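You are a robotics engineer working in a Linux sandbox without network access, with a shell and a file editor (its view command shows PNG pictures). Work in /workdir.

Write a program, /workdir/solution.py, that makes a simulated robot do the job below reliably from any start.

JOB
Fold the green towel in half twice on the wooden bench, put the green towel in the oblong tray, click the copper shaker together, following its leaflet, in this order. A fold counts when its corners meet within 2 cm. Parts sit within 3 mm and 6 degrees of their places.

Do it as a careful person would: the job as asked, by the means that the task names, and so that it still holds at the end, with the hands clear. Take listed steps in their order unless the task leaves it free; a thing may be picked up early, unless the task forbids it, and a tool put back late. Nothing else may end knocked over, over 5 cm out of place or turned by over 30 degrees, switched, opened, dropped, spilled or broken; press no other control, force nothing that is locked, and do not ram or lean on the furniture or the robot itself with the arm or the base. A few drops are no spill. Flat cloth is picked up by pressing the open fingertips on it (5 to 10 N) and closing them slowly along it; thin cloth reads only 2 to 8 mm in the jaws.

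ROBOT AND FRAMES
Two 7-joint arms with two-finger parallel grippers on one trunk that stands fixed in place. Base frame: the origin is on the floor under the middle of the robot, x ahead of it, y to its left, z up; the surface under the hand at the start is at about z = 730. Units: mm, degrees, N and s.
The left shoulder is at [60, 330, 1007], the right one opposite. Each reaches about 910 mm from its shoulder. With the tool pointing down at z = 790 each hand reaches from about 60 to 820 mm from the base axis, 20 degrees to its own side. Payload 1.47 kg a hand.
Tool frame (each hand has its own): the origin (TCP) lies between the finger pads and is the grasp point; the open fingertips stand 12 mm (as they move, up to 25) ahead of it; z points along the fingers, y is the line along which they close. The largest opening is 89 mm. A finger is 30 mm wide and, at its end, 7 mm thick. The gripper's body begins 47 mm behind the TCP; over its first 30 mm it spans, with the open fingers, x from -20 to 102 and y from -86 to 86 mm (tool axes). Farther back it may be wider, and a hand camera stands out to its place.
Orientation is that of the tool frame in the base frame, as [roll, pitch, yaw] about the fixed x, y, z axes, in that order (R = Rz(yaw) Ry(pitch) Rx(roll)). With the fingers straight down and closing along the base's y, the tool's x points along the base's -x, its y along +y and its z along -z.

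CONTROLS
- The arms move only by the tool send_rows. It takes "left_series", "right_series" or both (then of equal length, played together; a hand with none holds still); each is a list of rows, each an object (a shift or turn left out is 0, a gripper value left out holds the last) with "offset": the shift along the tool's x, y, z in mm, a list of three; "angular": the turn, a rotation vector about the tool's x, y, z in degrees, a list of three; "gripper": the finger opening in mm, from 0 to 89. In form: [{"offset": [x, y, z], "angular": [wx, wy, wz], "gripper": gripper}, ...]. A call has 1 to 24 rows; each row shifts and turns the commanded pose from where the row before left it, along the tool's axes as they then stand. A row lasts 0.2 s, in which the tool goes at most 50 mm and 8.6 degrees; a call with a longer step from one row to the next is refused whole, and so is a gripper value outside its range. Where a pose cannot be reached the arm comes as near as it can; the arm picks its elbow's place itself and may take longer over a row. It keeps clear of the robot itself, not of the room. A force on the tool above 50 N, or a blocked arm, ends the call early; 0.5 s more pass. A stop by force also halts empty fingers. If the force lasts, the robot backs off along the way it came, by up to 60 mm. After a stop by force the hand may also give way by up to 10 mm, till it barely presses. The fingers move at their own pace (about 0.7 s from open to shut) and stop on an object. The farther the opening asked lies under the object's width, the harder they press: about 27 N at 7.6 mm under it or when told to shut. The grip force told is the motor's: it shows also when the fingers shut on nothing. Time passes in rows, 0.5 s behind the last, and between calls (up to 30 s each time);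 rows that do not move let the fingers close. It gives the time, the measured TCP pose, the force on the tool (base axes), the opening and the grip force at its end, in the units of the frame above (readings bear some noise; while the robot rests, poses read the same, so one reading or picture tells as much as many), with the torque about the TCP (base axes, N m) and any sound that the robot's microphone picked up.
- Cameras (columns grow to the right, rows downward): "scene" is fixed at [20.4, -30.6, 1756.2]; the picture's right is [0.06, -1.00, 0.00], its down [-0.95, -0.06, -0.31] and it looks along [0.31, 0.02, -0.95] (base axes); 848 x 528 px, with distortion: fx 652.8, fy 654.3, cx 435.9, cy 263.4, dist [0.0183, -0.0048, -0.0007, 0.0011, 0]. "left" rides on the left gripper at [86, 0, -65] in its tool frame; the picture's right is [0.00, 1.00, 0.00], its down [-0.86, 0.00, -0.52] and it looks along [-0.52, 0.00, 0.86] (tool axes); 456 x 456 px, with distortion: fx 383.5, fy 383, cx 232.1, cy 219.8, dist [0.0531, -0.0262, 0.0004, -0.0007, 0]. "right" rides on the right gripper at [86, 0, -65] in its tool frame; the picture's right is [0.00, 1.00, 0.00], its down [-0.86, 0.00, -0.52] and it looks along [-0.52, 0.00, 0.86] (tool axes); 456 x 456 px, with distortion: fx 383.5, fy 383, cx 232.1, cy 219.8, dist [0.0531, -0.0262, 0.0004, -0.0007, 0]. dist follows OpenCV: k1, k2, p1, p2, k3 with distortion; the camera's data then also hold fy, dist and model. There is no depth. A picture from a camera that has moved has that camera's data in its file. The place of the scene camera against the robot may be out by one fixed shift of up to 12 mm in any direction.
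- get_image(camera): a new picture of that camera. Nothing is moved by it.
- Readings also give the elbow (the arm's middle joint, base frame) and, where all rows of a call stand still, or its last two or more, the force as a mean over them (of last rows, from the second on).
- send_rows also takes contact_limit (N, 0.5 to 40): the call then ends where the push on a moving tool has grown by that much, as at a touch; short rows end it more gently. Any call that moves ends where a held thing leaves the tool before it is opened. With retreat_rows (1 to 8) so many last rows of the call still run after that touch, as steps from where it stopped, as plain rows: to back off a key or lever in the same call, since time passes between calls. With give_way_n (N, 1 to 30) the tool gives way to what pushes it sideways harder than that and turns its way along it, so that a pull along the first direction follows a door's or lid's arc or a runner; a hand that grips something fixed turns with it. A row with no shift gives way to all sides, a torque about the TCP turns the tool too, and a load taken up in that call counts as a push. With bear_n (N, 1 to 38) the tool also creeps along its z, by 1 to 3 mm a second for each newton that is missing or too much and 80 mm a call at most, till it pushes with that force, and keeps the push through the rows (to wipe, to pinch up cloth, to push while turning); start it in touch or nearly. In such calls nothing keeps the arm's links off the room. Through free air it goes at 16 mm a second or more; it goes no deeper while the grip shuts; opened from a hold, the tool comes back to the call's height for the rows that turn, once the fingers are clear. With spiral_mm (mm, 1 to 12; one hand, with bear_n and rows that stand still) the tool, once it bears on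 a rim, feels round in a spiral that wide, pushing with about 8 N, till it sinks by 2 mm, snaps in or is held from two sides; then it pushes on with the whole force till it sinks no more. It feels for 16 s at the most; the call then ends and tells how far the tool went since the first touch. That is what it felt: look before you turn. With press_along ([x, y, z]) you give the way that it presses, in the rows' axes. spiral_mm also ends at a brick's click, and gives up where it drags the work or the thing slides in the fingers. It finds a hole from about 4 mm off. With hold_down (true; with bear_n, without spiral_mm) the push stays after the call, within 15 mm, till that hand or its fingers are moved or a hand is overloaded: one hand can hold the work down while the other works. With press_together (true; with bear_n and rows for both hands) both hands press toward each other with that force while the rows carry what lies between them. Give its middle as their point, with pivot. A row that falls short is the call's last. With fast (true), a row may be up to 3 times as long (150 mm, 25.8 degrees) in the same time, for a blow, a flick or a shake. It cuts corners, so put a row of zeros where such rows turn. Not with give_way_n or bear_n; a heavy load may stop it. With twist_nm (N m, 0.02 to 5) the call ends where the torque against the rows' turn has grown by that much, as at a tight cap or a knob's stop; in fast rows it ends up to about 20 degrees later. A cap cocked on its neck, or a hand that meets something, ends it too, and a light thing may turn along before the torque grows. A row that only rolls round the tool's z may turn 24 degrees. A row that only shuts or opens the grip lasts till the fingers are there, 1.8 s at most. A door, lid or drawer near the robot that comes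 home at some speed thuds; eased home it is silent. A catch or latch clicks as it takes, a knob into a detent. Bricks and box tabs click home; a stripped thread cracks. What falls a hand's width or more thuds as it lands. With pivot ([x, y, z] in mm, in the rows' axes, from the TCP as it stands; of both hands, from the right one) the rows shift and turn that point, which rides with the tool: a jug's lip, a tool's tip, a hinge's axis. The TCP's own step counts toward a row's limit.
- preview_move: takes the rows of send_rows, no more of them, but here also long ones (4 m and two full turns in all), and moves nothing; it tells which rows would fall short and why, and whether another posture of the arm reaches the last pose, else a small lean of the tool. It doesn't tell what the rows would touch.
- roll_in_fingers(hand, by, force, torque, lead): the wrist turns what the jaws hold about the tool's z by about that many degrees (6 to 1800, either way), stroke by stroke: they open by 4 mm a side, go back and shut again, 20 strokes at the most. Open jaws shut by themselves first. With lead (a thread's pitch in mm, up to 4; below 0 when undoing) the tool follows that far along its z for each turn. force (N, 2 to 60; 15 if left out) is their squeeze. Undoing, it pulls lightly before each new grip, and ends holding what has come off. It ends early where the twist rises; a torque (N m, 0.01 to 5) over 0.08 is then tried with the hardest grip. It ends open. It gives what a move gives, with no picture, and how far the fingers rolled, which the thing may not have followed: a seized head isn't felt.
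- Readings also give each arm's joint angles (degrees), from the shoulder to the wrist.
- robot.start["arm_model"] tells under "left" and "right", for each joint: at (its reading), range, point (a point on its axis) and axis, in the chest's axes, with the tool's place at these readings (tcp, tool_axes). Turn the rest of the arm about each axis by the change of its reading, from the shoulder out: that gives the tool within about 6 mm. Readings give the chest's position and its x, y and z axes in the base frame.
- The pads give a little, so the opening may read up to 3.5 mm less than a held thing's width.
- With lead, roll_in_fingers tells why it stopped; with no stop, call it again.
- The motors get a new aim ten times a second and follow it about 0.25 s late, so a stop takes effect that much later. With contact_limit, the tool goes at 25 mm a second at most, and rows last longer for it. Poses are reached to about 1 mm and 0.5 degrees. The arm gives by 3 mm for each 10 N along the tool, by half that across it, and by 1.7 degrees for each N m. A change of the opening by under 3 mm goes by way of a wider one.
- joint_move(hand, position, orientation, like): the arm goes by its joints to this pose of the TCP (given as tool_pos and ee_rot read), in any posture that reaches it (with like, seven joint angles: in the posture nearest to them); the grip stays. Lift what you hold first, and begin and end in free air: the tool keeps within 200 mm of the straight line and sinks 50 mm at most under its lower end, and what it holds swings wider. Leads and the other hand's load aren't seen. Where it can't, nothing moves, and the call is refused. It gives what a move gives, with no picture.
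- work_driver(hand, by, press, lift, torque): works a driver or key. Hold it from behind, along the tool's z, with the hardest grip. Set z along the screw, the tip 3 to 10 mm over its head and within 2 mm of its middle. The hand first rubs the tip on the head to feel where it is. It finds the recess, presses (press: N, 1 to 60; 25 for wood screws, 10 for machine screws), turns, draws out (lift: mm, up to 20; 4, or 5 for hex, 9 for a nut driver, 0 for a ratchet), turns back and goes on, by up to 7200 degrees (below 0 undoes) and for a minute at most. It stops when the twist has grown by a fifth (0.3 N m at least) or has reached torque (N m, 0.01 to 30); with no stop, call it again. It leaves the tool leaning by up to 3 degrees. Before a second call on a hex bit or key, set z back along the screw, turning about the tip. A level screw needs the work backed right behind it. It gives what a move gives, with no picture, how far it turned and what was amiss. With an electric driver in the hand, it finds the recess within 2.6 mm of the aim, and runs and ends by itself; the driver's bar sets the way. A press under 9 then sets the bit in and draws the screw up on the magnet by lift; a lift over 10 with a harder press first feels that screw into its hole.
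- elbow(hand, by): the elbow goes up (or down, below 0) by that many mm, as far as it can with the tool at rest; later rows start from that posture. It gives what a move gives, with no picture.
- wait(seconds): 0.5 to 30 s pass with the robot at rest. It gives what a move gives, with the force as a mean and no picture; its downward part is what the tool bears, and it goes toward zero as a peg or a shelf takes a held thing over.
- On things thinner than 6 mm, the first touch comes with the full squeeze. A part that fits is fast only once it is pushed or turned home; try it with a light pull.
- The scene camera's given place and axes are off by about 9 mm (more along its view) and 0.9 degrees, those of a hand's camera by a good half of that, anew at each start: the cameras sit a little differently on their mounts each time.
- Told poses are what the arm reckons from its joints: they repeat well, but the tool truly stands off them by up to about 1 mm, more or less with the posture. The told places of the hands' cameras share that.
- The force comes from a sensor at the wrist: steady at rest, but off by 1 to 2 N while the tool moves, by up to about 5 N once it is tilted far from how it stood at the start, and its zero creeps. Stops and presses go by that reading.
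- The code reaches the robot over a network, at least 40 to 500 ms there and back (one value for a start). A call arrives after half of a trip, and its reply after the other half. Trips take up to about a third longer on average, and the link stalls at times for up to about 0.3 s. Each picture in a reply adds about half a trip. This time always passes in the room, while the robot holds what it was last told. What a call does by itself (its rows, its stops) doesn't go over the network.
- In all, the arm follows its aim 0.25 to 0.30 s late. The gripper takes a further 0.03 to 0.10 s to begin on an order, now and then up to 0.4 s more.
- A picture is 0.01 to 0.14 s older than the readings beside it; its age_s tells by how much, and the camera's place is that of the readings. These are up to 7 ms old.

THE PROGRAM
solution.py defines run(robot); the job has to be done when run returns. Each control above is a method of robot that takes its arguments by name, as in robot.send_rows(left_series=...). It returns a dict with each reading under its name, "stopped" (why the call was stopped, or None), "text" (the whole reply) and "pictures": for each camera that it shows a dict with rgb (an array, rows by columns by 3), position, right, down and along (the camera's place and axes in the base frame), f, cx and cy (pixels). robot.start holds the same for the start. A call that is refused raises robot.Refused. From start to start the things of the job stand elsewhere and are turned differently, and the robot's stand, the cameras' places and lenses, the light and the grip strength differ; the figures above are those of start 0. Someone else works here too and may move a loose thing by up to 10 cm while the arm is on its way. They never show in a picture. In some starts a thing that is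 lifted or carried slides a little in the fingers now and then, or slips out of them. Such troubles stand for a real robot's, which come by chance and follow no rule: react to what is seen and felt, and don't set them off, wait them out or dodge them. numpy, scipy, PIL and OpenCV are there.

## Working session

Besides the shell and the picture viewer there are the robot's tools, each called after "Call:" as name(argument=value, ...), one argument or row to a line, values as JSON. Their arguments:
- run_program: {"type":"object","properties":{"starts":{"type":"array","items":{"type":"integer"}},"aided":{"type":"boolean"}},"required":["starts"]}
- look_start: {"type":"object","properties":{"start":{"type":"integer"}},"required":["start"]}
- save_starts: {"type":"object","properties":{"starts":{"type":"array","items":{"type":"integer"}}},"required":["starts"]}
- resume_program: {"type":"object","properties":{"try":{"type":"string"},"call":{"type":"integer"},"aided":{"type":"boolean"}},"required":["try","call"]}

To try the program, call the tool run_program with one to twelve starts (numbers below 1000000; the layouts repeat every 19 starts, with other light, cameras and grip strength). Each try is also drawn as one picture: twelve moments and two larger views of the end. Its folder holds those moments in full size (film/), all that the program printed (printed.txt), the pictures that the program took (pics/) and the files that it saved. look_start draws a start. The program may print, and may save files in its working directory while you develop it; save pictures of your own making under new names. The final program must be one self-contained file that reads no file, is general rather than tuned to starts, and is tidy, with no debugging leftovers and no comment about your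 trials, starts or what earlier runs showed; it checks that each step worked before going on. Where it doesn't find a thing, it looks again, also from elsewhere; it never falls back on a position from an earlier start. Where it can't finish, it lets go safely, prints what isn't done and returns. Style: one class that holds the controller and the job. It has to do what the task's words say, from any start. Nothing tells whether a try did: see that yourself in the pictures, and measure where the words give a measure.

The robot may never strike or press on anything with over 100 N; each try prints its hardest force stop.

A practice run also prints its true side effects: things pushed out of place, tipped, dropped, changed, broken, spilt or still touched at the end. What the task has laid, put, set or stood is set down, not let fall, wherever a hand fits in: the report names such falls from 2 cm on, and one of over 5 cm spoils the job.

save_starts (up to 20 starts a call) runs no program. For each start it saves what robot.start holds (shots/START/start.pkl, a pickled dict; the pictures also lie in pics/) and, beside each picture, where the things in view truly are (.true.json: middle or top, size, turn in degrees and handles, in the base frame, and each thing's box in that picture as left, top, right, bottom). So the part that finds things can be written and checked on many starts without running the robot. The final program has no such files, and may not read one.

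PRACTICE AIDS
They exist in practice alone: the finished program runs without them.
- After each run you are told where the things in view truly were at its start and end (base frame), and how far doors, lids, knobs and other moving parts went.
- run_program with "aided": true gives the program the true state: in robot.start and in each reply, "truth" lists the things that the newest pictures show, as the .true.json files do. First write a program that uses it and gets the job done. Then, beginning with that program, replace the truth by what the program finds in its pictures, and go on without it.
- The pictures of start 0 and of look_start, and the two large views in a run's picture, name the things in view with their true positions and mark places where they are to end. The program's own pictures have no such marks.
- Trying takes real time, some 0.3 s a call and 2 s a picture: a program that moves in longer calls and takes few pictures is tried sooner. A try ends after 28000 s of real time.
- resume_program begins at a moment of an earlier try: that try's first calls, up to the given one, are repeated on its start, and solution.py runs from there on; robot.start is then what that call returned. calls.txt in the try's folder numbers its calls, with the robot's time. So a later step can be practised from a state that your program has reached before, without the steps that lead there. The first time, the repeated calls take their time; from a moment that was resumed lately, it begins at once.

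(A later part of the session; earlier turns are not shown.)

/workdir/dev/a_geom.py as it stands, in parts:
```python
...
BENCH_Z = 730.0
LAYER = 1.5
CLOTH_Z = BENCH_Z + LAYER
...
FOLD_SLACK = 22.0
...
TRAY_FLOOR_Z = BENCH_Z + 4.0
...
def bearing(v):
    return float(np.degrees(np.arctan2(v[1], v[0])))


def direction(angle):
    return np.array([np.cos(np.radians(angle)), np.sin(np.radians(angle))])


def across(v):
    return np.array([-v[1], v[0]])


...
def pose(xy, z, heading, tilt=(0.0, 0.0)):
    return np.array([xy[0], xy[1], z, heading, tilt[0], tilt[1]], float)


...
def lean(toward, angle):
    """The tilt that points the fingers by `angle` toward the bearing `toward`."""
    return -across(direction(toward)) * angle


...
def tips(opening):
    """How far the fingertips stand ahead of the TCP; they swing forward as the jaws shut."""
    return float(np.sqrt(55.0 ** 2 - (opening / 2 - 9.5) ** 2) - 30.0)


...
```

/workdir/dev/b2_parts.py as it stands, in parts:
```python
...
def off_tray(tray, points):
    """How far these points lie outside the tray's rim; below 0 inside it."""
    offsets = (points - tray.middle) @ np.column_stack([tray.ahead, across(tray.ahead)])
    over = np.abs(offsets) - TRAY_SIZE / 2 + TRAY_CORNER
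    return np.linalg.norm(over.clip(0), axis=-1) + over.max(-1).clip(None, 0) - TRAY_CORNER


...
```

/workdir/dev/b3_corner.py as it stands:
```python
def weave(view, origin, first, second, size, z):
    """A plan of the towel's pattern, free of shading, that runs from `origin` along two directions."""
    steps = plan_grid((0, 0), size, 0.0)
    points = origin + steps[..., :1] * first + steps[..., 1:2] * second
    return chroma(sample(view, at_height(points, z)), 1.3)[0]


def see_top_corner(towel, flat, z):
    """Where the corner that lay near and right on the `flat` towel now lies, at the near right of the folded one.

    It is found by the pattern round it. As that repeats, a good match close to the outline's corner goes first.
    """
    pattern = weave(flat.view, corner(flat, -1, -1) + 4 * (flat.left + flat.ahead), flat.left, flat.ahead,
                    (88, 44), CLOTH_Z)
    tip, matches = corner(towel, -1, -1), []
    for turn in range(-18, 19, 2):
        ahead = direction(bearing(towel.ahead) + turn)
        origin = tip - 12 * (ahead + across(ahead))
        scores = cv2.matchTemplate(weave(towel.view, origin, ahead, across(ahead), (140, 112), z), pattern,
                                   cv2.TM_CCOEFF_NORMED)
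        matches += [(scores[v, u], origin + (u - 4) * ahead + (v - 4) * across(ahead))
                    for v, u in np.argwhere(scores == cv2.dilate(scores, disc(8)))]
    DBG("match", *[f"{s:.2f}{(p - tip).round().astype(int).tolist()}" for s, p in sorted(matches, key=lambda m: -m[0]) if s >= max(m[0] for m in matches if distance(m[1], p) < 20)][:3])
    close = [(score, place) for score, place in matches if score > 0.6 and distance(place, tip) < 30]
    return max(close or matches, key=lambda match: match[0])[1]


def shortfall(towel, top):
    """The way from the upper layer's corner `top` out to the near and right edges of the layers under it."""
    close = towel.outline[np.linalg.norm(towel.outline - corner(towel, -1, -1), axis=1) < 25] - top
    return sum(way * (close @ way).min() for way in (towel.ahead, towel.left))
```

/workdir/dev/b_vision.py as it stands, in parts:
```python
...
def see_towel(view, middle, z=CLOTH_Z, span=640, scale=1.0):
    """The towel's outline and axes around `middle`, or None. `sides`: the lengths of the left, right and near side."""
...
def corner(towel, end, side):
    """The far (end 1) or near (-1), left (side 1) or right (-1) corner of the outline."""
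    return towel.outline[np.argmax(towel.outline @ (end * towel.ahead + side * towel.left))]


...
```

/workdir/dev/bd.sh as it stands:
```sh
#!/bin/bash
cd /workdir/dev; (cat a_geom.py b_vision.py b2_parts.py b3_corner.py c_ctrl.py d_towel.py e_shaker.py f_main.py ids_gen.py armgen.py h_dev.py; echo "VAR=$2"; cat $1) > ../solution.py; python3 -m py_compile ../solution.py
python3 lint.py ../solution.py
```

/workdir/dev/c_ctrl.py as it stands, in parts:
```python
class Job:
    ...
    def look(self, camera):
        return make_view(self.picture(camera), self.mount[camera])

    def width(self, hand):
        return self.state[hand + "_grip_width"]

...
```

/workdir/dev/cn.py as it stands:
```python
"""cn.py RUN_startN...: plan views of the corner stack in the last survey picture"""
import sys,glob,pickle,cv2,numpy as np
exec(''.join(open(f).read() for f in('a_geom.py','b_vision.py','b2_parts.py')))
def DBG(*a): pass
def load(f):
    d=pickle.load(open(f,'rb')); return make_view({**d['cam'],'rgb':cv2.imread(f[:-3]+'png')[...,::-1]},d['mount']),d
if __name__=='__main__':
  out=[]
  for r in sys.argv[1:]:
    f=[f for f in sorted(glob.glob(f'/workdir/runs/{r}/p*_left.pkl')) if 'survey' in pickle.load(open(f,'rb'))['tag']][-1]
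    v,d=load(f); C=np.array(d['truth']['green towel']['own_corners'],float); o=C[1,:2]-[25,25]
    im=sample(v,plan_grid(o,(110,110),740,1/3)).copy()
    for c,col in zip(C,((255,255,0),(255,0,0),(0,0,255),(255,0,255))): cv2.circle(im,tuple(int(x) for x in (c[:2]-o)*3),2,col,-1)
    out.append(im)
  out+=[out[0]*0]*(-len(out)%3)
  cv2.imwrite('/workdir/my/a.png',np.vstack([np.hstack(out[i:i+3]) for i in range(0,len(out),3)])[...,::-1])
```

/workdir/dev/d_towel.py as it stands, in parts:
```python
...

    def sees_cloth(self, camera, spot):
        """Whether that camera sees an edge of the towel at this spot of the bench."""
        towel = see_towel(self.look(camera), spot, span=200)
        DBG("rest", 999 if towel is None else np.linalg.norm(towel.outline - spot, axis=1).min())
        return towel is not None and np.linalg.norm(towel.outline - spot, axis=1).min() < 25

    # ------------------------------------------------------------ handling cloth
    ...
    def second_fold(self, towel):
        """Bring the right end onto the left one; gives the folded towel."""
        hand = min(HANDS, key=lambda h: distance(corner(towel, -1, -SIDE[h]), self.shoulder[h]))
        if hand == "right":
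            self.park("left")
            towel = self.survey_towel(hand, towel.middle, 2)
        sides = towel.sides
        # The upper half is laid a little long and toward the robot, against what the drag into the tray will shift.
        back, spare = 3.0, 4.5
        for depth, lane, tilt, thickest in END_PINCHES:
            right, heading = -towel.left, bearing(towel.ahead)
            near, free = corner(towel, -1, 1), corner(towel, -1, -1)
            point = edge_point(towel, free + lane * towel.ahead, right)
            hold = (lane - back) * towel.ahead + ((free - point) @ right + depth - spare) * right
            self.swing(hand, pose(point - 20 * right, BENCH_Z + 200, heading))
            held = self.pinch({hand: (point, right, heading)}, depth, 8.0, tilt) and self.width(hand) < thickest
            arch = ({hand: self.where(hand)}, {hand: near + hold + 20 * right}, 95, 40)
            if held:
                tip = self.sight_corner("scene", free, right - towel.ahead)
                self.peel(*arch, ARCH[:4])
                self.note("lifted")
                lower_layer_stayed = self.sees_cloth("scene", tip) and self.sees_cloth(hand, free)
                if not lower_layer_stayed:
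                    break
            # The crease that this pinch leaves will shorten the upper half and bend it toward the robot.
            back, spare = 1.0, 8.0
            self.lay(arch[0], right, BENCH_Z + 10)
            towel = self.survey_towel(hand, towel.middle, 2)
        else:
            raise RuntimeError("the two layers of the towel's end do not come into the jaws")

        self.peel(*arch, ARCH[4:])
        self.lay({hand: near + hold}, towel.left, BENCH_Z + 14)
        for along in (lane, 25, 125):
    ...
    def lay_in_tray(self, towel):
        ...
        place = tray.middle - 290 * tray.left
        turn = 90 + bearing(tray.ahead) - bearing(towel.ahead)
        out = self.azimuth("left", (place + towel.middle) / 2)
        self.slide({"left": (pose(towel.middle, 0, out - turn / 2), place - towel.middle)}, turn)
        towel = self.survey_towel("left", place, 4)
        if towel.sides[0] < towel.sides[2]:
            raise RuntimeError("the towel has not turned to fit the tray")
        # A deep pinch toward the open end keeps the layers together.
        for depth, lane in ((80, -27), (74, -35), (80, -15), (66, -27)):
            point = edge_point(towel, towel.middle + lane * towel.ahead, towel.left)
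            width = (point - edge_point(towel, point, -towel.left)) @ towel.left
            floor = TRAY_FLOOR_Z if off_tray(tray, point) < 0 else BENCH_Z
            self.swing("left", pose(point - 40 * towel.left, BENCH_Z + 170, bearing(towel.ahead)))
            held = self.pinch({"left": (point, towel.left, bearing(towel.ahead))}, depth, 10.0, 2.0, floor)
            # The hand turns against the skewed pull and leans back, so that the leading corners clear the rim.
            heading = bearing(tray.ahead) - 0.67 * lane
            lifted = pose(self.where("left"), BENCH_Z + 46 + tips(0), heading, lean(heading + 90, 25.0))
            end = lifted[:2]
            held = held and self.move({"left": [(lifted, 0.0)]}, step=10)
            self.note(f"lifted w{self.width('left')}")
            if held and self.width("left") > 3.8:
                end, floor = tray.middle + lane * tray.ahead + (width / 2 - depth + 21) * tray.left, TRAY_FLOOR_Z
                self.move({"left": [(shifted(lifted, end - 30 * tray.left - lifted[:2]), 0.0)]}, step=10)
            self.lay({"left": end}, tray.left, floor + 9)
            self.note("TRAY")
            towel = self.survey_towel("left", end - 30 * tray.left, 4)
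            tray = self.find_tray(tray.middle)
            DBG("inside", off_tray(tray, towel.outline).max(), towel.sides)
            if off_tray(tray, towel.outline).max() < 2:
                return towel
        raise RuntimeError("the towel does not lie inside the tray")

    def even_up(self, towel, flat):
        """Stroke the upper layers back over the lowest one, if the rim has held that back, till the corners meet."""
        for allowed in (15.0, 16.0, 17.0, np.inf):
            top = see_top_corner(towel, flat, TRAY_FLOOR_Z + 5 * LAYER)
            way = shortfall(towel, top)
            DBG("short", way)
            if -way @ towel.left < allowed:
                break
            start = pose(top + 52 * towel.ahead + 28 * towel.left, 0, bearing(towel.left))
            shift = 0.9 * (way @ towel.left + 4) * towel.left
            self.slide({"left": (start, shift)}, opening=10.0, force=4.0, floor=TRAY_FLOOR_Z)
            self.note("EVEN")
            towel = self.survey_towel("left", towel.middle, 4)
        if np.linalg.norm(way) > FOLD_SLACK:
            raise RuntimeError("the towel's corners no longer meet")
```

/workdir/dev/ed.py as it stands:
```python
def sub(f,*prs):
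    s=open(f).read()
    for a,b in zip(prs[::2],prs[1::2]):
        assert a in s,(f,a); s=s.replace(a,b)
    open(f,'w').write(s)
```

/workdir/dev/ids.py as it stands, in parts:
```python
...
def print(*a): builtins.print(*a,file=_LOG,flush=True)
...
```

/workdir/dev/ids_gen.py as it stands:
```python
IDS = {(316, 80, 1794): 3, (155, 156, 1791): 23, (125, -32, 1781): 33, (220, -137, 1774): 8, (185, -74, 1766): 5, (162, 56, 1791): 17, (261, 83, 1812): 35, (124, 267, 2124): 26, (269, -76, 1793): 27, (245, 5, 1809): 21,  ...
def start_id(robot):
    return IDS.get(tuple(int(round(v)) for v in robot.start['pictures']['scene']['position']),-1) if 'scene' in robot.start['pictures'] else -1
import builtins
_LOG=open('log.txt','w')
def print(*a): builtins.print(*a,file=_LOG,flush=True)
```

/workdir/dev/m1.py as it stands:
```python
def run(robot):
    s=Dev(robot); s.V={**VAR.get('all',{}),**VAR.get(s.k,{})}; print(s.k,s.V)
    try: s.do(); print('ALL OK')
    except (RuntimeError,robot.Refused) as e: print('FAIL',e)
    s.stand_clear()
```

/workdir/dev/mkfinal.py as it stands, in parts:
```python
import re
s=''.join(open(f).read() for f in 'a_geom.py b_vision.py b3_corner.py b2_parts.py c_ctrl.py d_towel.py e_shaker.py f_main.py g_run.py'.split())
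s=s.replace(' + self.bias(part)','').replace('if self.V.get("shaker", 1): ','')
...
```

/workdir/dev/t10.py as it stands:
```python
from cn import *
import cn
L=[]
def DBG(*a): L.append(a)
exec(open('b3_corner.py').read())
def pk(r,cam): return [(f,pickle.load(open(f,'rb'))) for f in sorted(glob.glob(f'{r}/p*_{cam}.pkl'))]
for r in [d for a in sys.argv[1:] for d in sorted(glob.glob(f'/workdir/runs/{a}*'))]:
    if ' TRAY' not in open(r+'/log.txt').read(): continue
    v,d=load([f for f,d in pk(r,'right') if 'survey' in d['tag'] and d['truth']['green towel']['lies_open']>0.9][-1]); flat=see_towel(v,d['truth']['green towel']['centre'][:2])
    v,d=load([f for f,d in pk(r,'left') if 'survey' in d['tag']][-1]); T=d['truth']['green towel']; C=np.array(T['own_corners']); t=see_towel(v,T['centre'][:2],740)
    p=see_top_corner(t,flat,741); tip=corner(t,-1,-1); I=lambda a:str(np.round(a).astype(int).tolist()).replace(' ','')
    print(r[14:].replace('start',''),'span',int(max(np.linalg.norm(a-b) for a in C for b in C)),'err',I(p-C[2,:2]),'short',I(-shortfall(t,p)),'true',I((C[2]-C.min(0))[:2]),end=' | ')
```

```bash
cd /workdir/dev; cp b3_corner.py b3_corner_084.py; python3 - <<'E'
from ed import sub
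s=open('b3_corner.py').read()
s=s[:s.index('def see_top_corner')]+'''def see_shortfall(towel, flat, z):
    """The way from the folded towel's uppermost corner out to the near and right edges of the layers under it.

    That corner is known by the pattern that it showed on the `flat` towel, and is sought within one repeat of it.
    """
    pattern = weave(flat.view, corner(flat, -1, -1) + 4 * (flat.left + flat.ahead), flat.left, flat.ahead,
                    (88, 44), CLOTH_Z)
    close = towel.outline[np.linalg.norm(towel.outline - corner(towel, -1, -1), axis=1) < 25]
    tip, matches = sum(way * (close @ way).min() for way in (towel.ahead, towel.left)), [(0.45, np.zeros(2))]
    for turn in range(-24, 25, 2):
        ahead = direction(bearing(towel.ahead) + turn)
        seen = weave(towel.view, tip - 3 * (ahead + across(ahead)), ahead, across(ahead), (126, 82), z)
        _, score, _, (u, v) = cv2.minMaxLoc(cv2.matchTemplate(seen, pattern, cv2.TM_CCOEFF_NORMED))
        matches.append((score, (7 - u) * ahead + (7 - v) * across(ahead)))
    DBG("match", max(m[0] for m in matches))
    return max(matches, key=lambda match: match[0])[1]
'''
open('b3_corner.py','w').write(s)
sub('t10.py',"p=see_top_corner(t,flat,741);","w=see_shortfall(t,flat,741);","'err',I(p-C[2,:2]),'short',I(-shortfall(t,p))","'%.2f'%L[-1][1],'short',I(-w)","end=' | '","end='\\n'")
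E
python3 t10.py 069 084 057 2>&1 | paste - - 
```

```text
069_38 span 18 0.91 short [13,13] true [16,9]	069_39 span 12 0.95 short [4,9] true [10,5]
069_41 span 13 0.98 short [2,9] true [11,2]	069_43 span 11 0.98 short [9,7] true [10,3]
069_44 span 11 0.96 short [1,9] true [7,3]	069_45 span 7 0.96 short [4,8] true [5,5]
069_46 span 8 0.91 short [4,5] true [4,4]	069_47 span 16 0.92 short [16,18] true [16,0]
069_48 span 15 0.95 short [8,6] true [14,0]	069_49 span 10 0.98 short [10,6] true [10,4]
084_40 span 103 0.46 short [30,15] true [46,0]	084_42 span 8 0.75 short [10,0] true [7,1]
084_50 span 55 0.80 short [20,28] true [29,0]	084_51 span 12 0.64 short [14,-2] true [9,0]
084_52 span 16 0.59 short [21,0] true [15,0]	084_53 span 11 0.69 short [12,0] true [8,1]
084_54 span 23 0.74 short [10,0] true [5,0]	084_55 span 11 0.77 short [9,0] true [4,2]
084_56 span 12 0.70 short [17,2] true [12,3]	084_57 span 24 0.83 short [16,15] true [18,18]
084_58 span 23 0.70 short [22,10] true [21,9]	084_66 span 10 0.99 short [8,6] true [8,0]
057_22 span 13 0.98 short [7,3] true [8,0]	057_25 span 13 0.98 short [6,6] true [6,5]
057_28 span 15 0.99 short [3,7] true [5,4]	057_29 span 31 0.98 short [8,3] true [11,0]
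057_30 span 25 0.96 short [5,10] true [11,0]	057_31 span 10 0.98 short [10,2] true [9,0]
057_32 span 9 0.98 short [4,4] true [5,2]	057_33 span 9 0.99 short [8,5] true [8,2]
057_34 span 9 0.99 short [7,2] true [5,0]	057_35 span 14 0.99 short [8,6] true [8,0]
057_36 span 15 0.97 short [1,9] true [2,6]	057_37 span 11 0.98 short [6,5] true [6,4]
```

```bash
cd /workdir/dev; python3 - <<'E'
from ed import sub
sub('d_towel.py',
'''    def sees_cloth(self, camera, spot):
        """Whether that camera sees an edge of the towel at this spot of the bench."""
        towel = see_towel(self.look(camera), spot, span=200)
        DBG("rest", 999 if towel is None else np.linalg.norm(towel.outline - spot, axis=1).min())
        return towel is not None and np.linalg.norm(towel.outline - spot, axis=1).min() < 25
''','''    def stayed_behind(self, spot):
        """Whether the scene camera still sees cloth at this spot. From low on the left the lifted end hides it."""
        view = self.look("scene")
        hidden = view.position[1] - spot[1] > 0.7 * (view.position[2] - BENCH_Z)
        towel = None if hidden else see_towel(view, spot, span=200)
        DBG("rest", 999 if towel is None else np.linalg.norm(towel.outline - spot, axis=1).min())
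        return towel is not None and np.linalg.norm(towel.outline - spot, axis=1).min() < 25
''',
'''                lower_layer_stayed = self.sees_cloth("scene", tip) and self.sees_cloth(hand, free)
                if not lower_layer_stayed:
''','''                if not self.stayed_behind(tip):
''',
"and self.width(hand) < thickest\n","and 2.8 < self.width(hand) < thickest\n",
"back, spare = 3.0, 4.5","back, spare = 4.0, 3.5",
"back, spare = 1.0, 8.0","back, spare = 2.0, 9.0",
"for depth, lane in ((80, -27), (74, -35), (80, -15), (66, -27)):","for depth, lane in (self.V.get('tr', (68, -30)), (74, -35), (74, -15), (62, -27)):",
"BENCH_Z + 46 + tips(0), heading, lean(heading + 90, 25.0))","BENCH_Z + self.V.get('h', 50) + tips(0), heading, lean(heading + 90, self.V.get('pitch', 12.0)))",
"(width / 2 - depth + 21)","(width / 2 - depth + 20)",
"if off_tray(tray, towel.outline).max() < 2:","if off_tray(tray, towel.outline).max() < 8:",
'''        for allowed in (15.0, 16.0, 17.0, np.inf):
            top = see_top_corner(towel, flat, TRAY_FLOOR_Z + 5 * LAYER)
            way = shortfall(towel, top)
            DBG("short", way)
            if -way @ towel.left < allowed:
                break
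            start = pose(top + 52 * towel.ahead + 28 * towel.left, 0, bearing(towel.left))
''','''        for allowed in (18.0, 19.0, 20.0, np.inf):
            top, way = see_top_corner(towel, flat, TRAY_FLOOR_Z + 5 * LAYER)
            DBG("short", way)
            if np.linalg.norm(way) < allowed or -way @ towel.left < 9:
                break
            start = pose(top + 52 * towel.ahead + 28 * towel.left, 0, bearing(towel.left))
''',
"if np.linalg.norm(way) > FOLD_SLACK:","if np.linalg.norm(way) > FOLD_SLACK + 4:")
sub('b3_corner.py','def see_shortfall','def see_top_corner',
'"""The way from the folded towel\'s uppermost corner out to the near and right edges of the layers under it.',
'"""The folded towel\'s uppermost corner, and the way from it out to the near and right edges of the lower layers.',
"    return max(matches, key=lambda match: match[0])[1]\n","    way = max(matches, key=lambda match: match[0])[1]\n    return tip - way, way\n")
sub('t10.py','w=see_shortfall(t,flat,741)','w=see_top_corner(t,flat,741)[1]')
E
cat ids.py; python3 -c "
exec(open('ids_gen.py').read().split('def ')[0]); print(sorted(IDS.values()))"
```

```text
import pickle,glob,os
d={}
for f in glob.glob('/workdir/shots/*/start.pkl'):
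    s=pickle.load(open(f,'rb')); d[tuple(int(round(v)) for v in s['pictures']['scene']['position'])]=int(f.split('/')[-2])
print('IDS =',d)
print('''def start_id(robot):
    return IDS.get(tuple(int(round(v)) for v in robot.start['pictures']['scene']['position']),-1) if 'scene' in robot.start['pictures'] else -1
import builtins
_LOG=open('log.txt','w')
def print(*a): builtins.print(*a,file=_LOG,flush=True)
''')
[0, 1, 2, 3, 4, 5, 6, 7, 8, 9, 10, 11, 12, 13, 14, 15, 16, 17, 18, 19, 20, 21, 22, 23, 24, 25, 26, 27, 28, 29, 30, 31, 32, 33, 34, 35, 36, 37, 52]
```

```bash
cd /workdir/dev; ./bd.sh m1.py "{'all':dict(shaker=0),**{k:dict(tr=(66,-30),h=48,pitch=25) for k in range(27,38,2)}}"; python3 mock.py 13 035 | tail -3
```

```text
mock calls 137
```

Call:
run_program(
  starts=[26,27,28,29,30,31,32,33,34,35,36,37],
  aided=true,
)

```text
start 26: the program ran to its end; ended at 245 s after 119 calls; force stops 0; side effects: none; picture: runs/086_start26/film.png
truly, at the start (base frame, mm): green towel middle [520.0, 128.0, 731.0], its own corners [[692.0, 332.0, 731.0], [393.0, 355.0, 731.0], [356.0, -66.0, 731.0], [654.0, -89.0, 732.0]], 100% lying open; wooden bench top [599.0, -151.0, 730.0], turned 90.0 degrees; tray top [474.0, 460.0, 734.0], turned -91.0 degrees; shaker boot middle [495.0, -143.0, 739.0], turned -98.0 degrees; shaker tin middle [571.0, -295.0, 774.0], turned -179.0 degrees; strainer middle [394.0, -156.0, 737.0], turned -144.0 degrees; shaker dome middle [632.0, -202.0, 751.0], turned 68.0 degrees; shaker cap middle [486.0, -279.0, 739.0], turned -117.0 degrees; blue box inner wall middle [478.0, -351.0, 731.0], turned to 0.0 degrees (shut 90.0, open 0.0); blue box wall top middle [478.0, -378.0, 731.0], turned to -0.0 degrees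 (shut 90.0, open 0.0); blue box right front ear middle [363.0, -404.0, 731.0], turned to -0.0 degrees (shut 90.0, open 0.0); blue box front wall middle [478.0, -405.0, 731.0], turned to -0.0 degrees (shut 90.0, open 0.0); brandy middle [662.0, -329.0, 739.0], turned -90.0 degrees; blue box left front ear middle [594.0, -404.0, 731.0], turned to -0.0 degrees (shut 90.0, open 0.0); blue box right side middle [363.0, -516.0, 731.0], turned to 0.0 degrees (shut 90.0, open 0.0); blue box middle [478.0, -516.0, 731.0], turned -180.0 degrees
truly, at the end (base frame, mm): green towel middle [474.0, 455.0, 743.0], its own corners [[393.0, 375.0, 735.0], [389.0, 390.0, 735.0], [409.0, 365.0, 743.0], [389.0, 365.0, 736.0]], 24% lying open; wooden bench top [599.0, -151.0, 730.0], turned 90.0 degrees; tray top [474.0, 460.0, 734.0], turned -91.0 degrees; shaker boot middle [495.0, -143.0, 739.0], turned -98.0 degrees; shaker tin middle [571.0, -295.0, 774.0], turned -179.0 degrees; strainer middle [394.0, -156.0, 737.0], turned -144.0 degrees; shaker dome middle [632.0, -202.0, 751.0], turned 68.0 degrees; shaker cap middle [486.0, -279.0, 739.0], turned -117.0 degrees; blue box right side middle [363.0, -516.0, 731.0], turned to 0.0 degrees (shut 90.0, open 0.0); blue box right front ear middle [363.0, -404.0, 731.0], turned to -0.0 degrees (shut 90.0, open 0.0); blue box right back ear middle [363.0, -626.0, 731.0], turned to 0.0 degrees (shut 90.0, open 0.0); oblong tray middle [474.0, 460.0, 740.0], turned -91.0 degrees; blue box middle [478.0, -516.0, 731.0], turned -180.0 degrees; blue box front wall middle [478.0, -405.0, 731.0], turned to -0.0 degrees (shut 90.0, open 0.0); blue box wall top middle [478.0, -378.0, 731.0], turned to -0.0 degrees (shut 90.0, open 0.0);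 blue box inner wall middle [478.0, -351.0, 731.0], turned to 0.0 degrees (shut 90.0, open 0.0)
truly, parts that move: blue box inner wall turns from 90 (shut) to 0 (open) degrees: 0 at the start, 0 to 0 on the way, 0 at the end; blue box wall top turns from 90 (shut) to 0 (open) degrees: -0 at the start, -0 to -0 on the way, -0 at the end; blue box right front ear turns from 90 (shut) to 0 (open) degrees: -0 at the start, -0 to -0 on the way, -0 at the end; blue box front wall turns from 90 (shut) to 0 (open) degrees: -0 at the start, -0 to -0 on the way, -0 at the end; blue box left front ear turns from 90 (shut) to 0 (open) degrees: -0 at the start, -0 to -0 on the way, -0 at the end; blue box right side turns from 90 (shut) to 0 (open) degrees: 0 at the start, 0 to 0 on the way, 0 at the end; blue box right back ear turns from 90 (shut) to 0 (open) degrees: 0 at the start, 0 to 0 on the way, 0 at the end; blue box back wall turns from 90 (shut) to 0 (open) degrees: -0 at the start, -0 to -0 on the way, -0 at the end

start 27: the program ran to its end; ended at 278 s after 130 calls; force stops 0; side effects: none; picture: runs/086_start27/film.png
truly, at the start (base frame, mm): green towel middle [605.0, -71.0, 731.0], its own corners [[763.0, 144.0, 731.0], [462.0, 147.0, 731.0], [454.0, -276.0, 731.0], [754.0, -279.0, 732.0]], 100% lying open; wooden bench top [699.0, -351.0, 730.0], turned 90.0 degrees; shaker boot middle [582.0, -407.0, 739.0], turned -4.0 degrees; shaker tin middle [494.0, -433.0, 774.0], turned 82.0 degrees; strainer middle [498.0, -350.0, 737.0], turned -172.0 degrees; shaker dome middle [674.0, -408.0, 751.0], turned 83.0 degrees; shaker cap middle [574.0, -480.0, 739.0], turned -71.0 degrees; blue box right front ear middle [463.0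, -604.0, 731.0], turned to -0.0 degrees (shut 90.0, open 0.0); blue box inner wall middle [578.0, -551.0, 731.0], turned to 0.0 degrees (shut 90.0, open 0.0); blue box wall top middle [578.0, -578.0, 731.0], turned to -0.0 degrees (shut 90.0, open 0.0); blue box front wall middle [578.0, -605.0, 731.0], turned to -0.0 degrees (shut 90.0, open 0.0); blue box right side middle [463.0, -716.0, 731.0], turned to 0.0 degrees (shut 90.0, open 0.0); blue box left front ear middle [694.0, -604.0, 731.0], turned to -0.0 degrees (shut 90.0, open 0.0); oblong tray middle [581.0, 280.0, 740.0], turned -90.0 degrees; blue box middle [578.0, -716.0, 731.0], turned -180.0 degrees; brandy middle [762.0, -529.0, 739.0], turned -90.0 degrees
truly, at the end (base frame, mm): green towel middle [578.0, 270.0, 741.0], its own corners [[471.0, 203.0, 737.0], [476.0, 211.0, 735.0], [486.0, 208.0, 741.0], [473.0, 200.0, 738.0]], 24% lying open; wooden bench top [699.0, -351.0, 730.0], turned 90.0 degrees; tray top [581.0, 280.0, 734.0], turned -90.0 degrees; shaker boot middle [582.0, -407.0, 739.0], turned -4.0 degrees; shaker tin middle [494.0, -433.0, 774.0], turned 82.0 degrees; strainer middle [498.0, -350.0, 737.0], turned -172.0 degrees; shaker dome middle [674.0, -408.0, 751.0], turned 83.0 degrees; shaker cap middle [574.0, -480.0, 739.0], turned -71.0 degrees; blue box right front ear middle [463.0, -604.0, 731.0], turned to -0.0 degrees (shut 90.0, open 0.0); ring handle middle [555.0, 480.0, 760.0], turned 90.0 degrees; blue box inner wall middle [578.0, -551.0, 731.0], turned to 0.0 degrees (shut 90.0, open 0.0); blue box right side middle [463.0, -716.0, 731.0], turned to 0.0 degrees (shut 90.0, open 0.0); blue box wall top middle [578.0, -578.0, 731.0], turned to -0.0 degrees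 (shut 90.0, open 0.0); blue box front wall middle [578.0, -605.0, 731.0], turned to -0.0 degrees (shut 90.0, open 0.0); green shot cup middle [640.0, 480.0, 758.0], turned 90.0 degrees
truly, parts that move: blue box right front ear turns from 90 (shut) to 0 (open) degrees: -0 at the start, -0 to -0 on the way, -0 at the end; blue box inner wall turns from 90 (shut) to 0 (open) degrees: 0 at the start, 0 to 0 on the way, 0 at the end; blue box wall top turns from 90 (shut) to 0 (open) degrees: -0 at the start, -0 to -0 on the way, -0 at the end; blue box front wall turns from 90 (shut) to 0 (open) degrees: -0 at the start, -0 to -0 on the way, -0 at the end; blue box right side turns from 90 (shut) to 0 (open) degrees: 0 at the start, 0 to 0 on the way, 0 at the end; blue box left front ear turns from 90 (shut) to 0 (open) degrees: -0 at the start, -0 to -0 on the way, -0 at the end

start 28: the program ran to its end; ended at 200 s after 100 calls; force stops 0; side effects: none; picture: runs/086_start28/film.png
truly, at the start (base frame, mm): green towel middle [534.0, 84.0, 731.0], its own corners [[697.0, 295.0, 731.0], [397.0, 305.0, 731.0], [378.0, -117.0, 731.0], [678.0, -127.0, 732.0]], 100% lying open; wooden bench top [649.0, -201.0, 730.0], turned 90.0 degrees; tray top [559.0, 409.0, 734.0], turned -90.0 degrees; shaker boot middle [574.0, -214.0, 739.0], turned 88.0 degrees; shaker tin middle [545.0, -310.0, 774.0], turned -145.0 degrees; strainer middle [430.0, -239.0, 737.0], turned 93.0 degrees; shaker dome middle [692.0, -240.0, 751.0], turned 143.0 degrees; shaker cap middle [414.0, -318.0, 739.0], turned 138.0 degrees; blue box inner wall middle [528.0, -401.0, 731.0], turned to 0.0 degrees (shut 90.0, open 0.0); blue box right front ear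 middle [413.0, -454.0, 731.0], turned to -0.0 degrees (shut 90.0, open 0.0); blue box wall top middle [528.0, -428.0, 731.0], turned to -0.0 degrees (shut 90.0, open 0.0); oblong tray middle [559.0, 409.0, 740.0], turned -90.0 degrees; blue box front wall middle [528.0, -455.0, 731.0], turned to -0.0 degrees (shut 90.0, open 0.0)
truly, at the end (base frame, mm): green towel middle [562.0, 425.0, 745.0], its own corners [[466.0, 365.0, 737.0], [466.0, 368.0, 735.0], [466.0, 367.0, 742.0], [465.0, 362.0, 738.0]], 22% lying open; wooden bench top [649.0, -201.0, 730.0], turned 90.0 degrees; tray top [561.0, 417.0, 734.0], turned -93.0 degrees; shaker boot middle [574.0, -214.0, 739.0], turned 88.0 degrees; shaker tin middle [545.0, -310.0, 774.0], turned -145.0 degrees; strainer middle [430.0, -239.0, 737.0], turned 93.0 degrees; shaker dome middle [692.0, -240.0, 751.0], turned 143.0 degrees; shaker cap middle [414.0, -318.0, 739.0], turned 138.0 degrees; blue box right front ear middle [413.0, -454.0, 731.0], turned to -0.0 degrees (shut 90.0, open 0.0); blue box right side middle [413.0, -566.0, 731.0], turned to 0.0 degrees (shut 90.0, open 0.0); blue box front wall middle [528.0, -455.0, 731.0], turned to -0.0 degrees (shut 90.0, open 0.0); blue box wall top middle [528.0, -428.0, 731.0], turned to -0.0 degrees (shut 90.0, open 0.0); ring handle middle [505.0, 630.0, 760.0], turned 90.0 degrees; blue box right back ear middle [413.0, -676.0, 731.0], turned to 0.0 degrees (shut 90.0, open 0.0); blue box inner wall middle [528.0, -401.0, 731.0], turned to 0.0 degrees (shut 90.0, open 0.0); blue box middle [528.0, -566.0, 731.0], turned -180.0 degrees
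truly, parts that move: blue box inner wall turns from 90 (shut) to 0 (open) degrees: 0 at the start, 0 to 0 on the way, 0 at the end; blue box right front ear turns from 90 (shut) to 0 (open) degrees: -0 at the start, -0 to -0 on the way, -0 at the end; blue box wall top turns from 90 (shut) to 0 (open) degrees: -0 at the start, -0 to -0 on the way, -0 at the end; blue box front wall turns from 90 (shut) to 0 (open) degrees: -0 at the start, -0 to -0 on the way, -0 at the end; blue box right side turns from 90 (shut) to 0 (open) degrees: 0 at the start, 0 to 0 on the way, 0 at the end; blue box right back ear turns from 90 (shut) to 0 (open) degrees: 0 at the start, 0 to 0 on the way, 0 at the end; blue box back wall turns from 90 (shut) to 0 (open) degrees: -0 at the start, -0 to -0 on the way, -0 at the end; blue box left front ear turns from 90 (shut) to 0 (open) degrees: -0 at the start, -0 to -0 on the way, -0 at the end

start 29: the program ran to its end; ended at 340 s after 156 calls; force stops 0; side effects: none; picture: runs/086_start29/film.png
truly, at the start (base frame, mm): green towel middle [451.0, 96.0, 731.0], its own corners [[603.0, 313.0, 731.0], [307.0, 310.0, 734.0], [302.0, -111.0, 731.0], [602.0, -110.0, 732.0]], 100% lying open; wooden bench top [549.0, -201.0, 730.0], turned 90.0 degrees; tray top [432.0, 408.0, 734.0], turned -91.0 degrees; shaker boot middle [479.0, -192.0, 739.0], turned -111.0 degrees; shaker tin middle [436.0, -315.0, 774.0], turned -77.0 degrees; strainer middle [346.0, -190.0, 737.0], turned 67.0 degrees; shaker dome middle [568.0, -259.0, 751.0], turned -180.0 degrees; shaker cap middle [281.0, -282.0, 739.0], turned -101.0 degrees; blue box inner wall middle [428.0, -401.0, 731.0], turned to 0.0 degrees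 (shut 90.0, open 0.0); blue box wall top middle [428.0, -428.0, 731.0], turned to -0.0 degrees (shut 90.0, open 0.0); blue box left front ear middle [544.0, -454.0, 731.0], turned to -0.0 degrees (shut 90.0, open 0.0); blue box front wall middle [428.0, -455.0, 731.0], turned to -0.0 degrees (shut 90.0, open 0.0); brandy middle [612.0, -380.0, 739.0], turned -90.0 degrees; curacao middle [612.0, -485.0, 739.0], turned -90.0 degrees; blue box right front ear middle [313.0, -454.0, 731.0], turned to -0.0 degrees (shut 90.0, open 0.0); blue box left side middle [544.0, -566.0, 731.0], turned to 0.0 degrees (shut 90.0, open 0.0)
truly, at the end (base frame, mm): green towel middle [435.0, 438.0, 742.0], its own corners [[334.0, 371.0, 735.0], [332.0, 404.0, 735.0], [346.0, 362.0, 743.0], [333.0, 365.0, 739.0]], 24% lying open; wooden bench top [549.0, -201.0, 730.0], turned 90.0 degrees; tray top [434.0, 429.0, 734.0], turned -92.0 degrees; shaker boot middle [479.0, -192.0, 739.0], turned -111.0 degrees; shaker tin middle [436.0, -315.0, 774.0], turned -77.0 degrees; strainer middle [346.0, -190.0, 737.0], turned 67.0 degrees; shaker dome middle [568.0, -259.0, 751.0], turned -180.0 degrees; shaker cap middle [281.0, -282.0, 739.0], turned -101.0 degrees; blue box right front ear middle [313.0, -454.0, 731.0], turned to -0.0 degrees (shut 90.0, open 0.0); blue box right side middle [313.0, -566.0, 731.0], turned to 0.0 degrees (shut 90.0, open 0.0); blue box front wall middle [428.0, -455.0, 731.0], turned to -0.0 degrees (shut 90.0, open 0.0); blue box wall top middle [428.0, -428.0, 731.0], turned to -0.0 degrees (shut 90.0, open 0.0); oblong tray middle [434.0, 429.0, 740.0], turned -92.0 degrees; blue box inner wall middle [428.0, -401.0, 731.0], turned to 0.0 degrees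 (shut 90.0, open 0.0); ring handle middle [405.0, 630.0, 760.0], turned 90.0 degrees; blue box middle [428.0, -566.0, 731.0], turned -180.0 degrees
truly, parts that move: blue box inner wall turns from 90 (shut) to 0 (open) degrees: 0 at the start, 0 to 0 on the way, 0 at the end; blue box wall top turns from 90 (shut) to 0 (open) degrees: -0 at the start, -0 to -0 on the way, -0 at the end; blue box left front ear turns from 90 (shut) to 0 (open) degrees: -0 at the start, -0 to -0 on the way, -0 at the end; blue box front wall turns from 90 (shut) to 0 (open) degrees: -0 at the start, -0 to -0 on the way, -0 at the end; blue box right front ear turns from 90 (shut) to 0 (open) degrees: -0 at the start, -0 to -0 on the way, -0 at the end; blue box left side turns from 90 (shut) to 0 (open) degrees: 0 at the start, 0 to 0 on the way, 0 at the end; blue box right side turns from 90 (shut) to 0 (open) degrees: 0 at the start, 0 to 0 on the way, 0 at the end; blue box right back ear turns from 90 (shut) to 0 (open) degrees: 0 at the start, 0 to 0 on the way, 0 at the end

start 30: the program ran to its end; ended at 217 s after 101 calls; force stops 0; side effects: none; picture: runs/086_start30/film.png
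truly, at the start (base frame, mm): green towel middle [455.0, 79.0, 731.0], its own corners [[613.0, 294.0, 731.0], [312.0, 297.0, 731.0], [304.0, -126.0, 731.0], [604.0, -129.0, 732.0]], 100% lying open; wooden bench top [549.0, -201.0, 730.0], turned 90.0 degrees; tray top [468.0, 415.0, 734.0], turned -89.0 degrees; shaker boot middle [399.0, -235.0, 739.0], turned 20.0 degrees; shaker tin middle [576.0, -190.0, 774.0], turned -179.0 degrees; strainer middle [301.0, -185.0, 737.0], turned -153.0 degrees; shaker dome middle [519.0, -306.0, 751.0], turned 52.0 degrees; shaker cap middle [339.0, -308.0, 739.0], turned 168.0 degrees; blue box inner wall middle [428.0, -401.0, 731.0], turned to 0.0 degrees (shut 90.0, open 0.0); blue box wall top middle [428.0, -428.0, 731.0], turned to -0.0 degrees (shut 90.0, open 0.0); blue box front wall middle [428.0, -455.0, 731.0], turned to -0.0 degrees (shut 90.0, open 0.0); brandy middle [612.0, -380.0, 739.0], turned -90.0 degrees; blue box left front ear middle [544.0, -454.0, 731.0], turned to -0.0 degrees (shut 90.0, open 0.0); curacao middle [612.0, -485.0, 739.0], turned -90.0 degrees; oblong tray middle [468.0, 415.0, 740.0], turned -89.0 degrees; blue box middle [428.0, -566.0, 731.0], turned -180.0 degrees
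truly, at the end (base frame, mm): green towel middle [467.0, 424.0, 744.0], its own corners [[366.0, 362.0, 737.0], [371.0, 363.0, 735.0], [371.0, 367.0, 744.0], [366.0, 358.0, 738.0]], 23% lying open; wooden bench top [549.0, -201.0, 730.0], turned 90.0 degrees; tray top [469.0, 421.0, 734.0], turned -90.0 degrees; shaker boot middle [399.0, -235.0, 739.0], turned 20.0 degrees; shaker tin middle [576.0, -190.0, 774.0], turned -179.0 degrees; strainer middle [301.0, -185.0, 737.0], turned -153.0 degrees; shaker dome middle [519.0, -306.0, 751.0], turned 52.0 degrees; shaker cap middle [339.0, -308.0, 739.0], turned 168.0 degrees; blue box right front ear middle [313.0, -454.0, 731.0], turned to -0.0 degrees (shut 90.0, open 0.0); blue box right side middle [313.0, -566.0, 731.0], turned to 0.0 degrees (shut 90.0, open 0.0); blue box front wall middle [428.0, -455.0, 731.0], turned to -0.0 degrees (shut 90.0, open 0.0); blue box wall top middle [428.0, -428.0, 731.0], turned to -0.0 degrees (shut 90.0, open 0.0); blue box inner wall middle [428.0, -401.0, 731.0], turned to 0.0 degrees (shut 90.0, open 0.0); ring handle middle [405.0, 630.0, 760.0], turned 90.0 degrees; blue box middle [428.0, -566.0, 731.0], turned -180.0 degrees; oblong tray middle [469.0, 421.0, 740.0], turned -90.0 degrees
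truly, parts that move: blue box inner wall turns from 90 (shut) to 0 (open) degrees: 0 at the start, 0 to 0 on the way, 0 at the end; blue box wall top turns from 90 (shut) to 0 (open) degrees: -0 at the start, -0 to -0 on the way, -0 at the end; blue box front wall turns from 90 (shut) to 0 (open) degrees: -0 at the start, -0 to -0 on the way, -0 at the end; blue box left front ear turns from 90 (shut) to 0 (open) degrees: -0 at the start, -0 to -0 on the way, -0 at the end; blue box left side turns from 90 (shut) to 0 (open) degrees: 0 at the start, 0 to 0 on the way, 0 at the end; blue box right side turns from 90 (shut) to 0 (open) degrees: 0 at the start, 0 to 0 on the way, 0 at the end; blue box right back ear turns from 90 (shut) to 0 (open) degrees: 0 at the start, 0 to 0 on the way, 0 at the end; blue box back wall turns from 90 (shut) to 0 (open) degrees: -0 at the start, -0 to -0 on the way, -0 at the end

start 31: the program ran to its end; ended at 253 s after 126 calls; force stops 0; side effects: none; picture: runs/086_start31/film.png
truly, at the start (base frame, mm): green towel middle [628.0, -33.0, 731.0], its own corners [[782.0, 183.0, 731.0], [483.0, 182.0, 731.0], [481.0, -240.0, 731.0], [780.0, -237.0, 737.0]], 100% lying open; wooden bench top [699.0, -301.0, 730.0], turned 90.0 degrees; tray top [627.0, 312.0, 734.0], turned -92.0 degrees; shaker boot middle [593.0, -330.0, 739.0], turned -48.0 degrees; shaker tin middle [471.0, -272.0, 774.0], turned -22.0 degrees; strainer middle [492.0, -374.0, 737.0], turned 16.0 degrees; shaker dome middle [708.0, -354.0, 751.0], turned 151.0 degrees; shaker cap middle [629.0, -421.0, 739.0], turned -102.0 degrees; blue box right front ear middle [463.0, -554.0, 731.0], turned to -0.0 degrees (shut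 90.0, open 0.0); blue box inner wall middle [578.0, -501.0, 731.0], turned to 0.0 degrees (shut 90.0, open 0.0); blue box wall top middle [578.0, -528.0, 731.0], turned to -0.0 degrees (shut 90.0, open 0.0); blue box front wall middle [578.0, -555.0, 731.0], turned to -0.0 degrees (shut 90.0, open 0.0); blue box right side middle [463.0, -666.0, 731.0], turned to 0.0 degrees (shut 90.0, open 0.0); blue box middle [578.0, -666.0, 731.0], turned -180.0 degrees; oblong tray middle [627.0, 312.0, 740.0], turned -92.0 degrees; blue box left front ear middle [694.0, -554.0, 731.0], turned to -0.0 degrees (shut 90.0, open 0.0)
truly, at the end (base frame, mm): green towel middle [628.0, 317.0, 744.0], its own corners [[527.0, 259.0, 736.0], [526.0, 262.0, 735.0], [536.0, 252.0, 743.0], [529.0, 252.0, 739.0]], 21% lying open; wooden bench top [699.0, -301.0, 730.0], turned 90.0 degrees; tray top [627.0, 312.0, 734.0], turned -92.0 degrees; shaker boot middle [593.0, -330.0, 739.0], turned -48.0 degrees; shaker tin middle [471.0, -272.0, 774.0], turned -22.0 degrees; strainer middle [492.0, -374.0, 737.0], turned 16.0 degrees; shaker dome middle [708.0, -354.0, 751.0], turned 151.0 degrees; shaker cap middle [629.0, -421.0, 739.0], turned -102.0 degrees; blue box right front ear middle [463.0, -554.0, 731.0], turned to -0.0 degrees (shut 90.0, open 0.0); ring handle middle [555.0, 530.0, 760.0], turned 90.0 degrees; blue box right side middle [463.0, -666.0, 731.0], turned to 0.0 degrees (shut 90.0, open 0.0); blue box inner wall middle [578.0, -501.0, 731.0], turned to 0.0 degrees (shut 90.0, open 0.0); cover ring middle [555.0, 605.0, 736.0], turned 90.0 degrees; blue box wall top middle [578.0, -528.0, 731.0], turned to -0.0 degrees (shut 90.0, open 0.0); blue box front wall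 middle [578.0, -555.0, 731.0], turned to -0.0 degrees (shut 90.0, open 0.0)
truly, parts that move: blue box right front ear turns from 90 (shut) to 0 (open) degrees: -0 at the start, -0 to -0 on the way, -0 at the end; blue box inner wall turns from 90 (shut) to 0 (open) degrees: 0 at the start, 0 to 0 on the way, 0 at the end; blue box wall top turns from 90 (shut) to 0 (open) degrees: -0 at the start, -0 to -0 on the way, -0 at the end; blue box front wall turns from 90 (shut) to 0 (open) degrees: -0 at the start, -0 to -0 on the way, -0 at the end; blue box right side turns from 90 (shut) to 0 (open) degrees: 0 at the start, 0 to 0 on the way, 0 at the end; blue box left front ear turns from 90 (shut) to 0 (open) degrees: -0 at the start, -0 to -0 on the way, -0 at the end

start 32: the program ran to its end; ended at 250 s after 110 calls; force stops 0; side effects: none; picture: runs/086_start32/film.png
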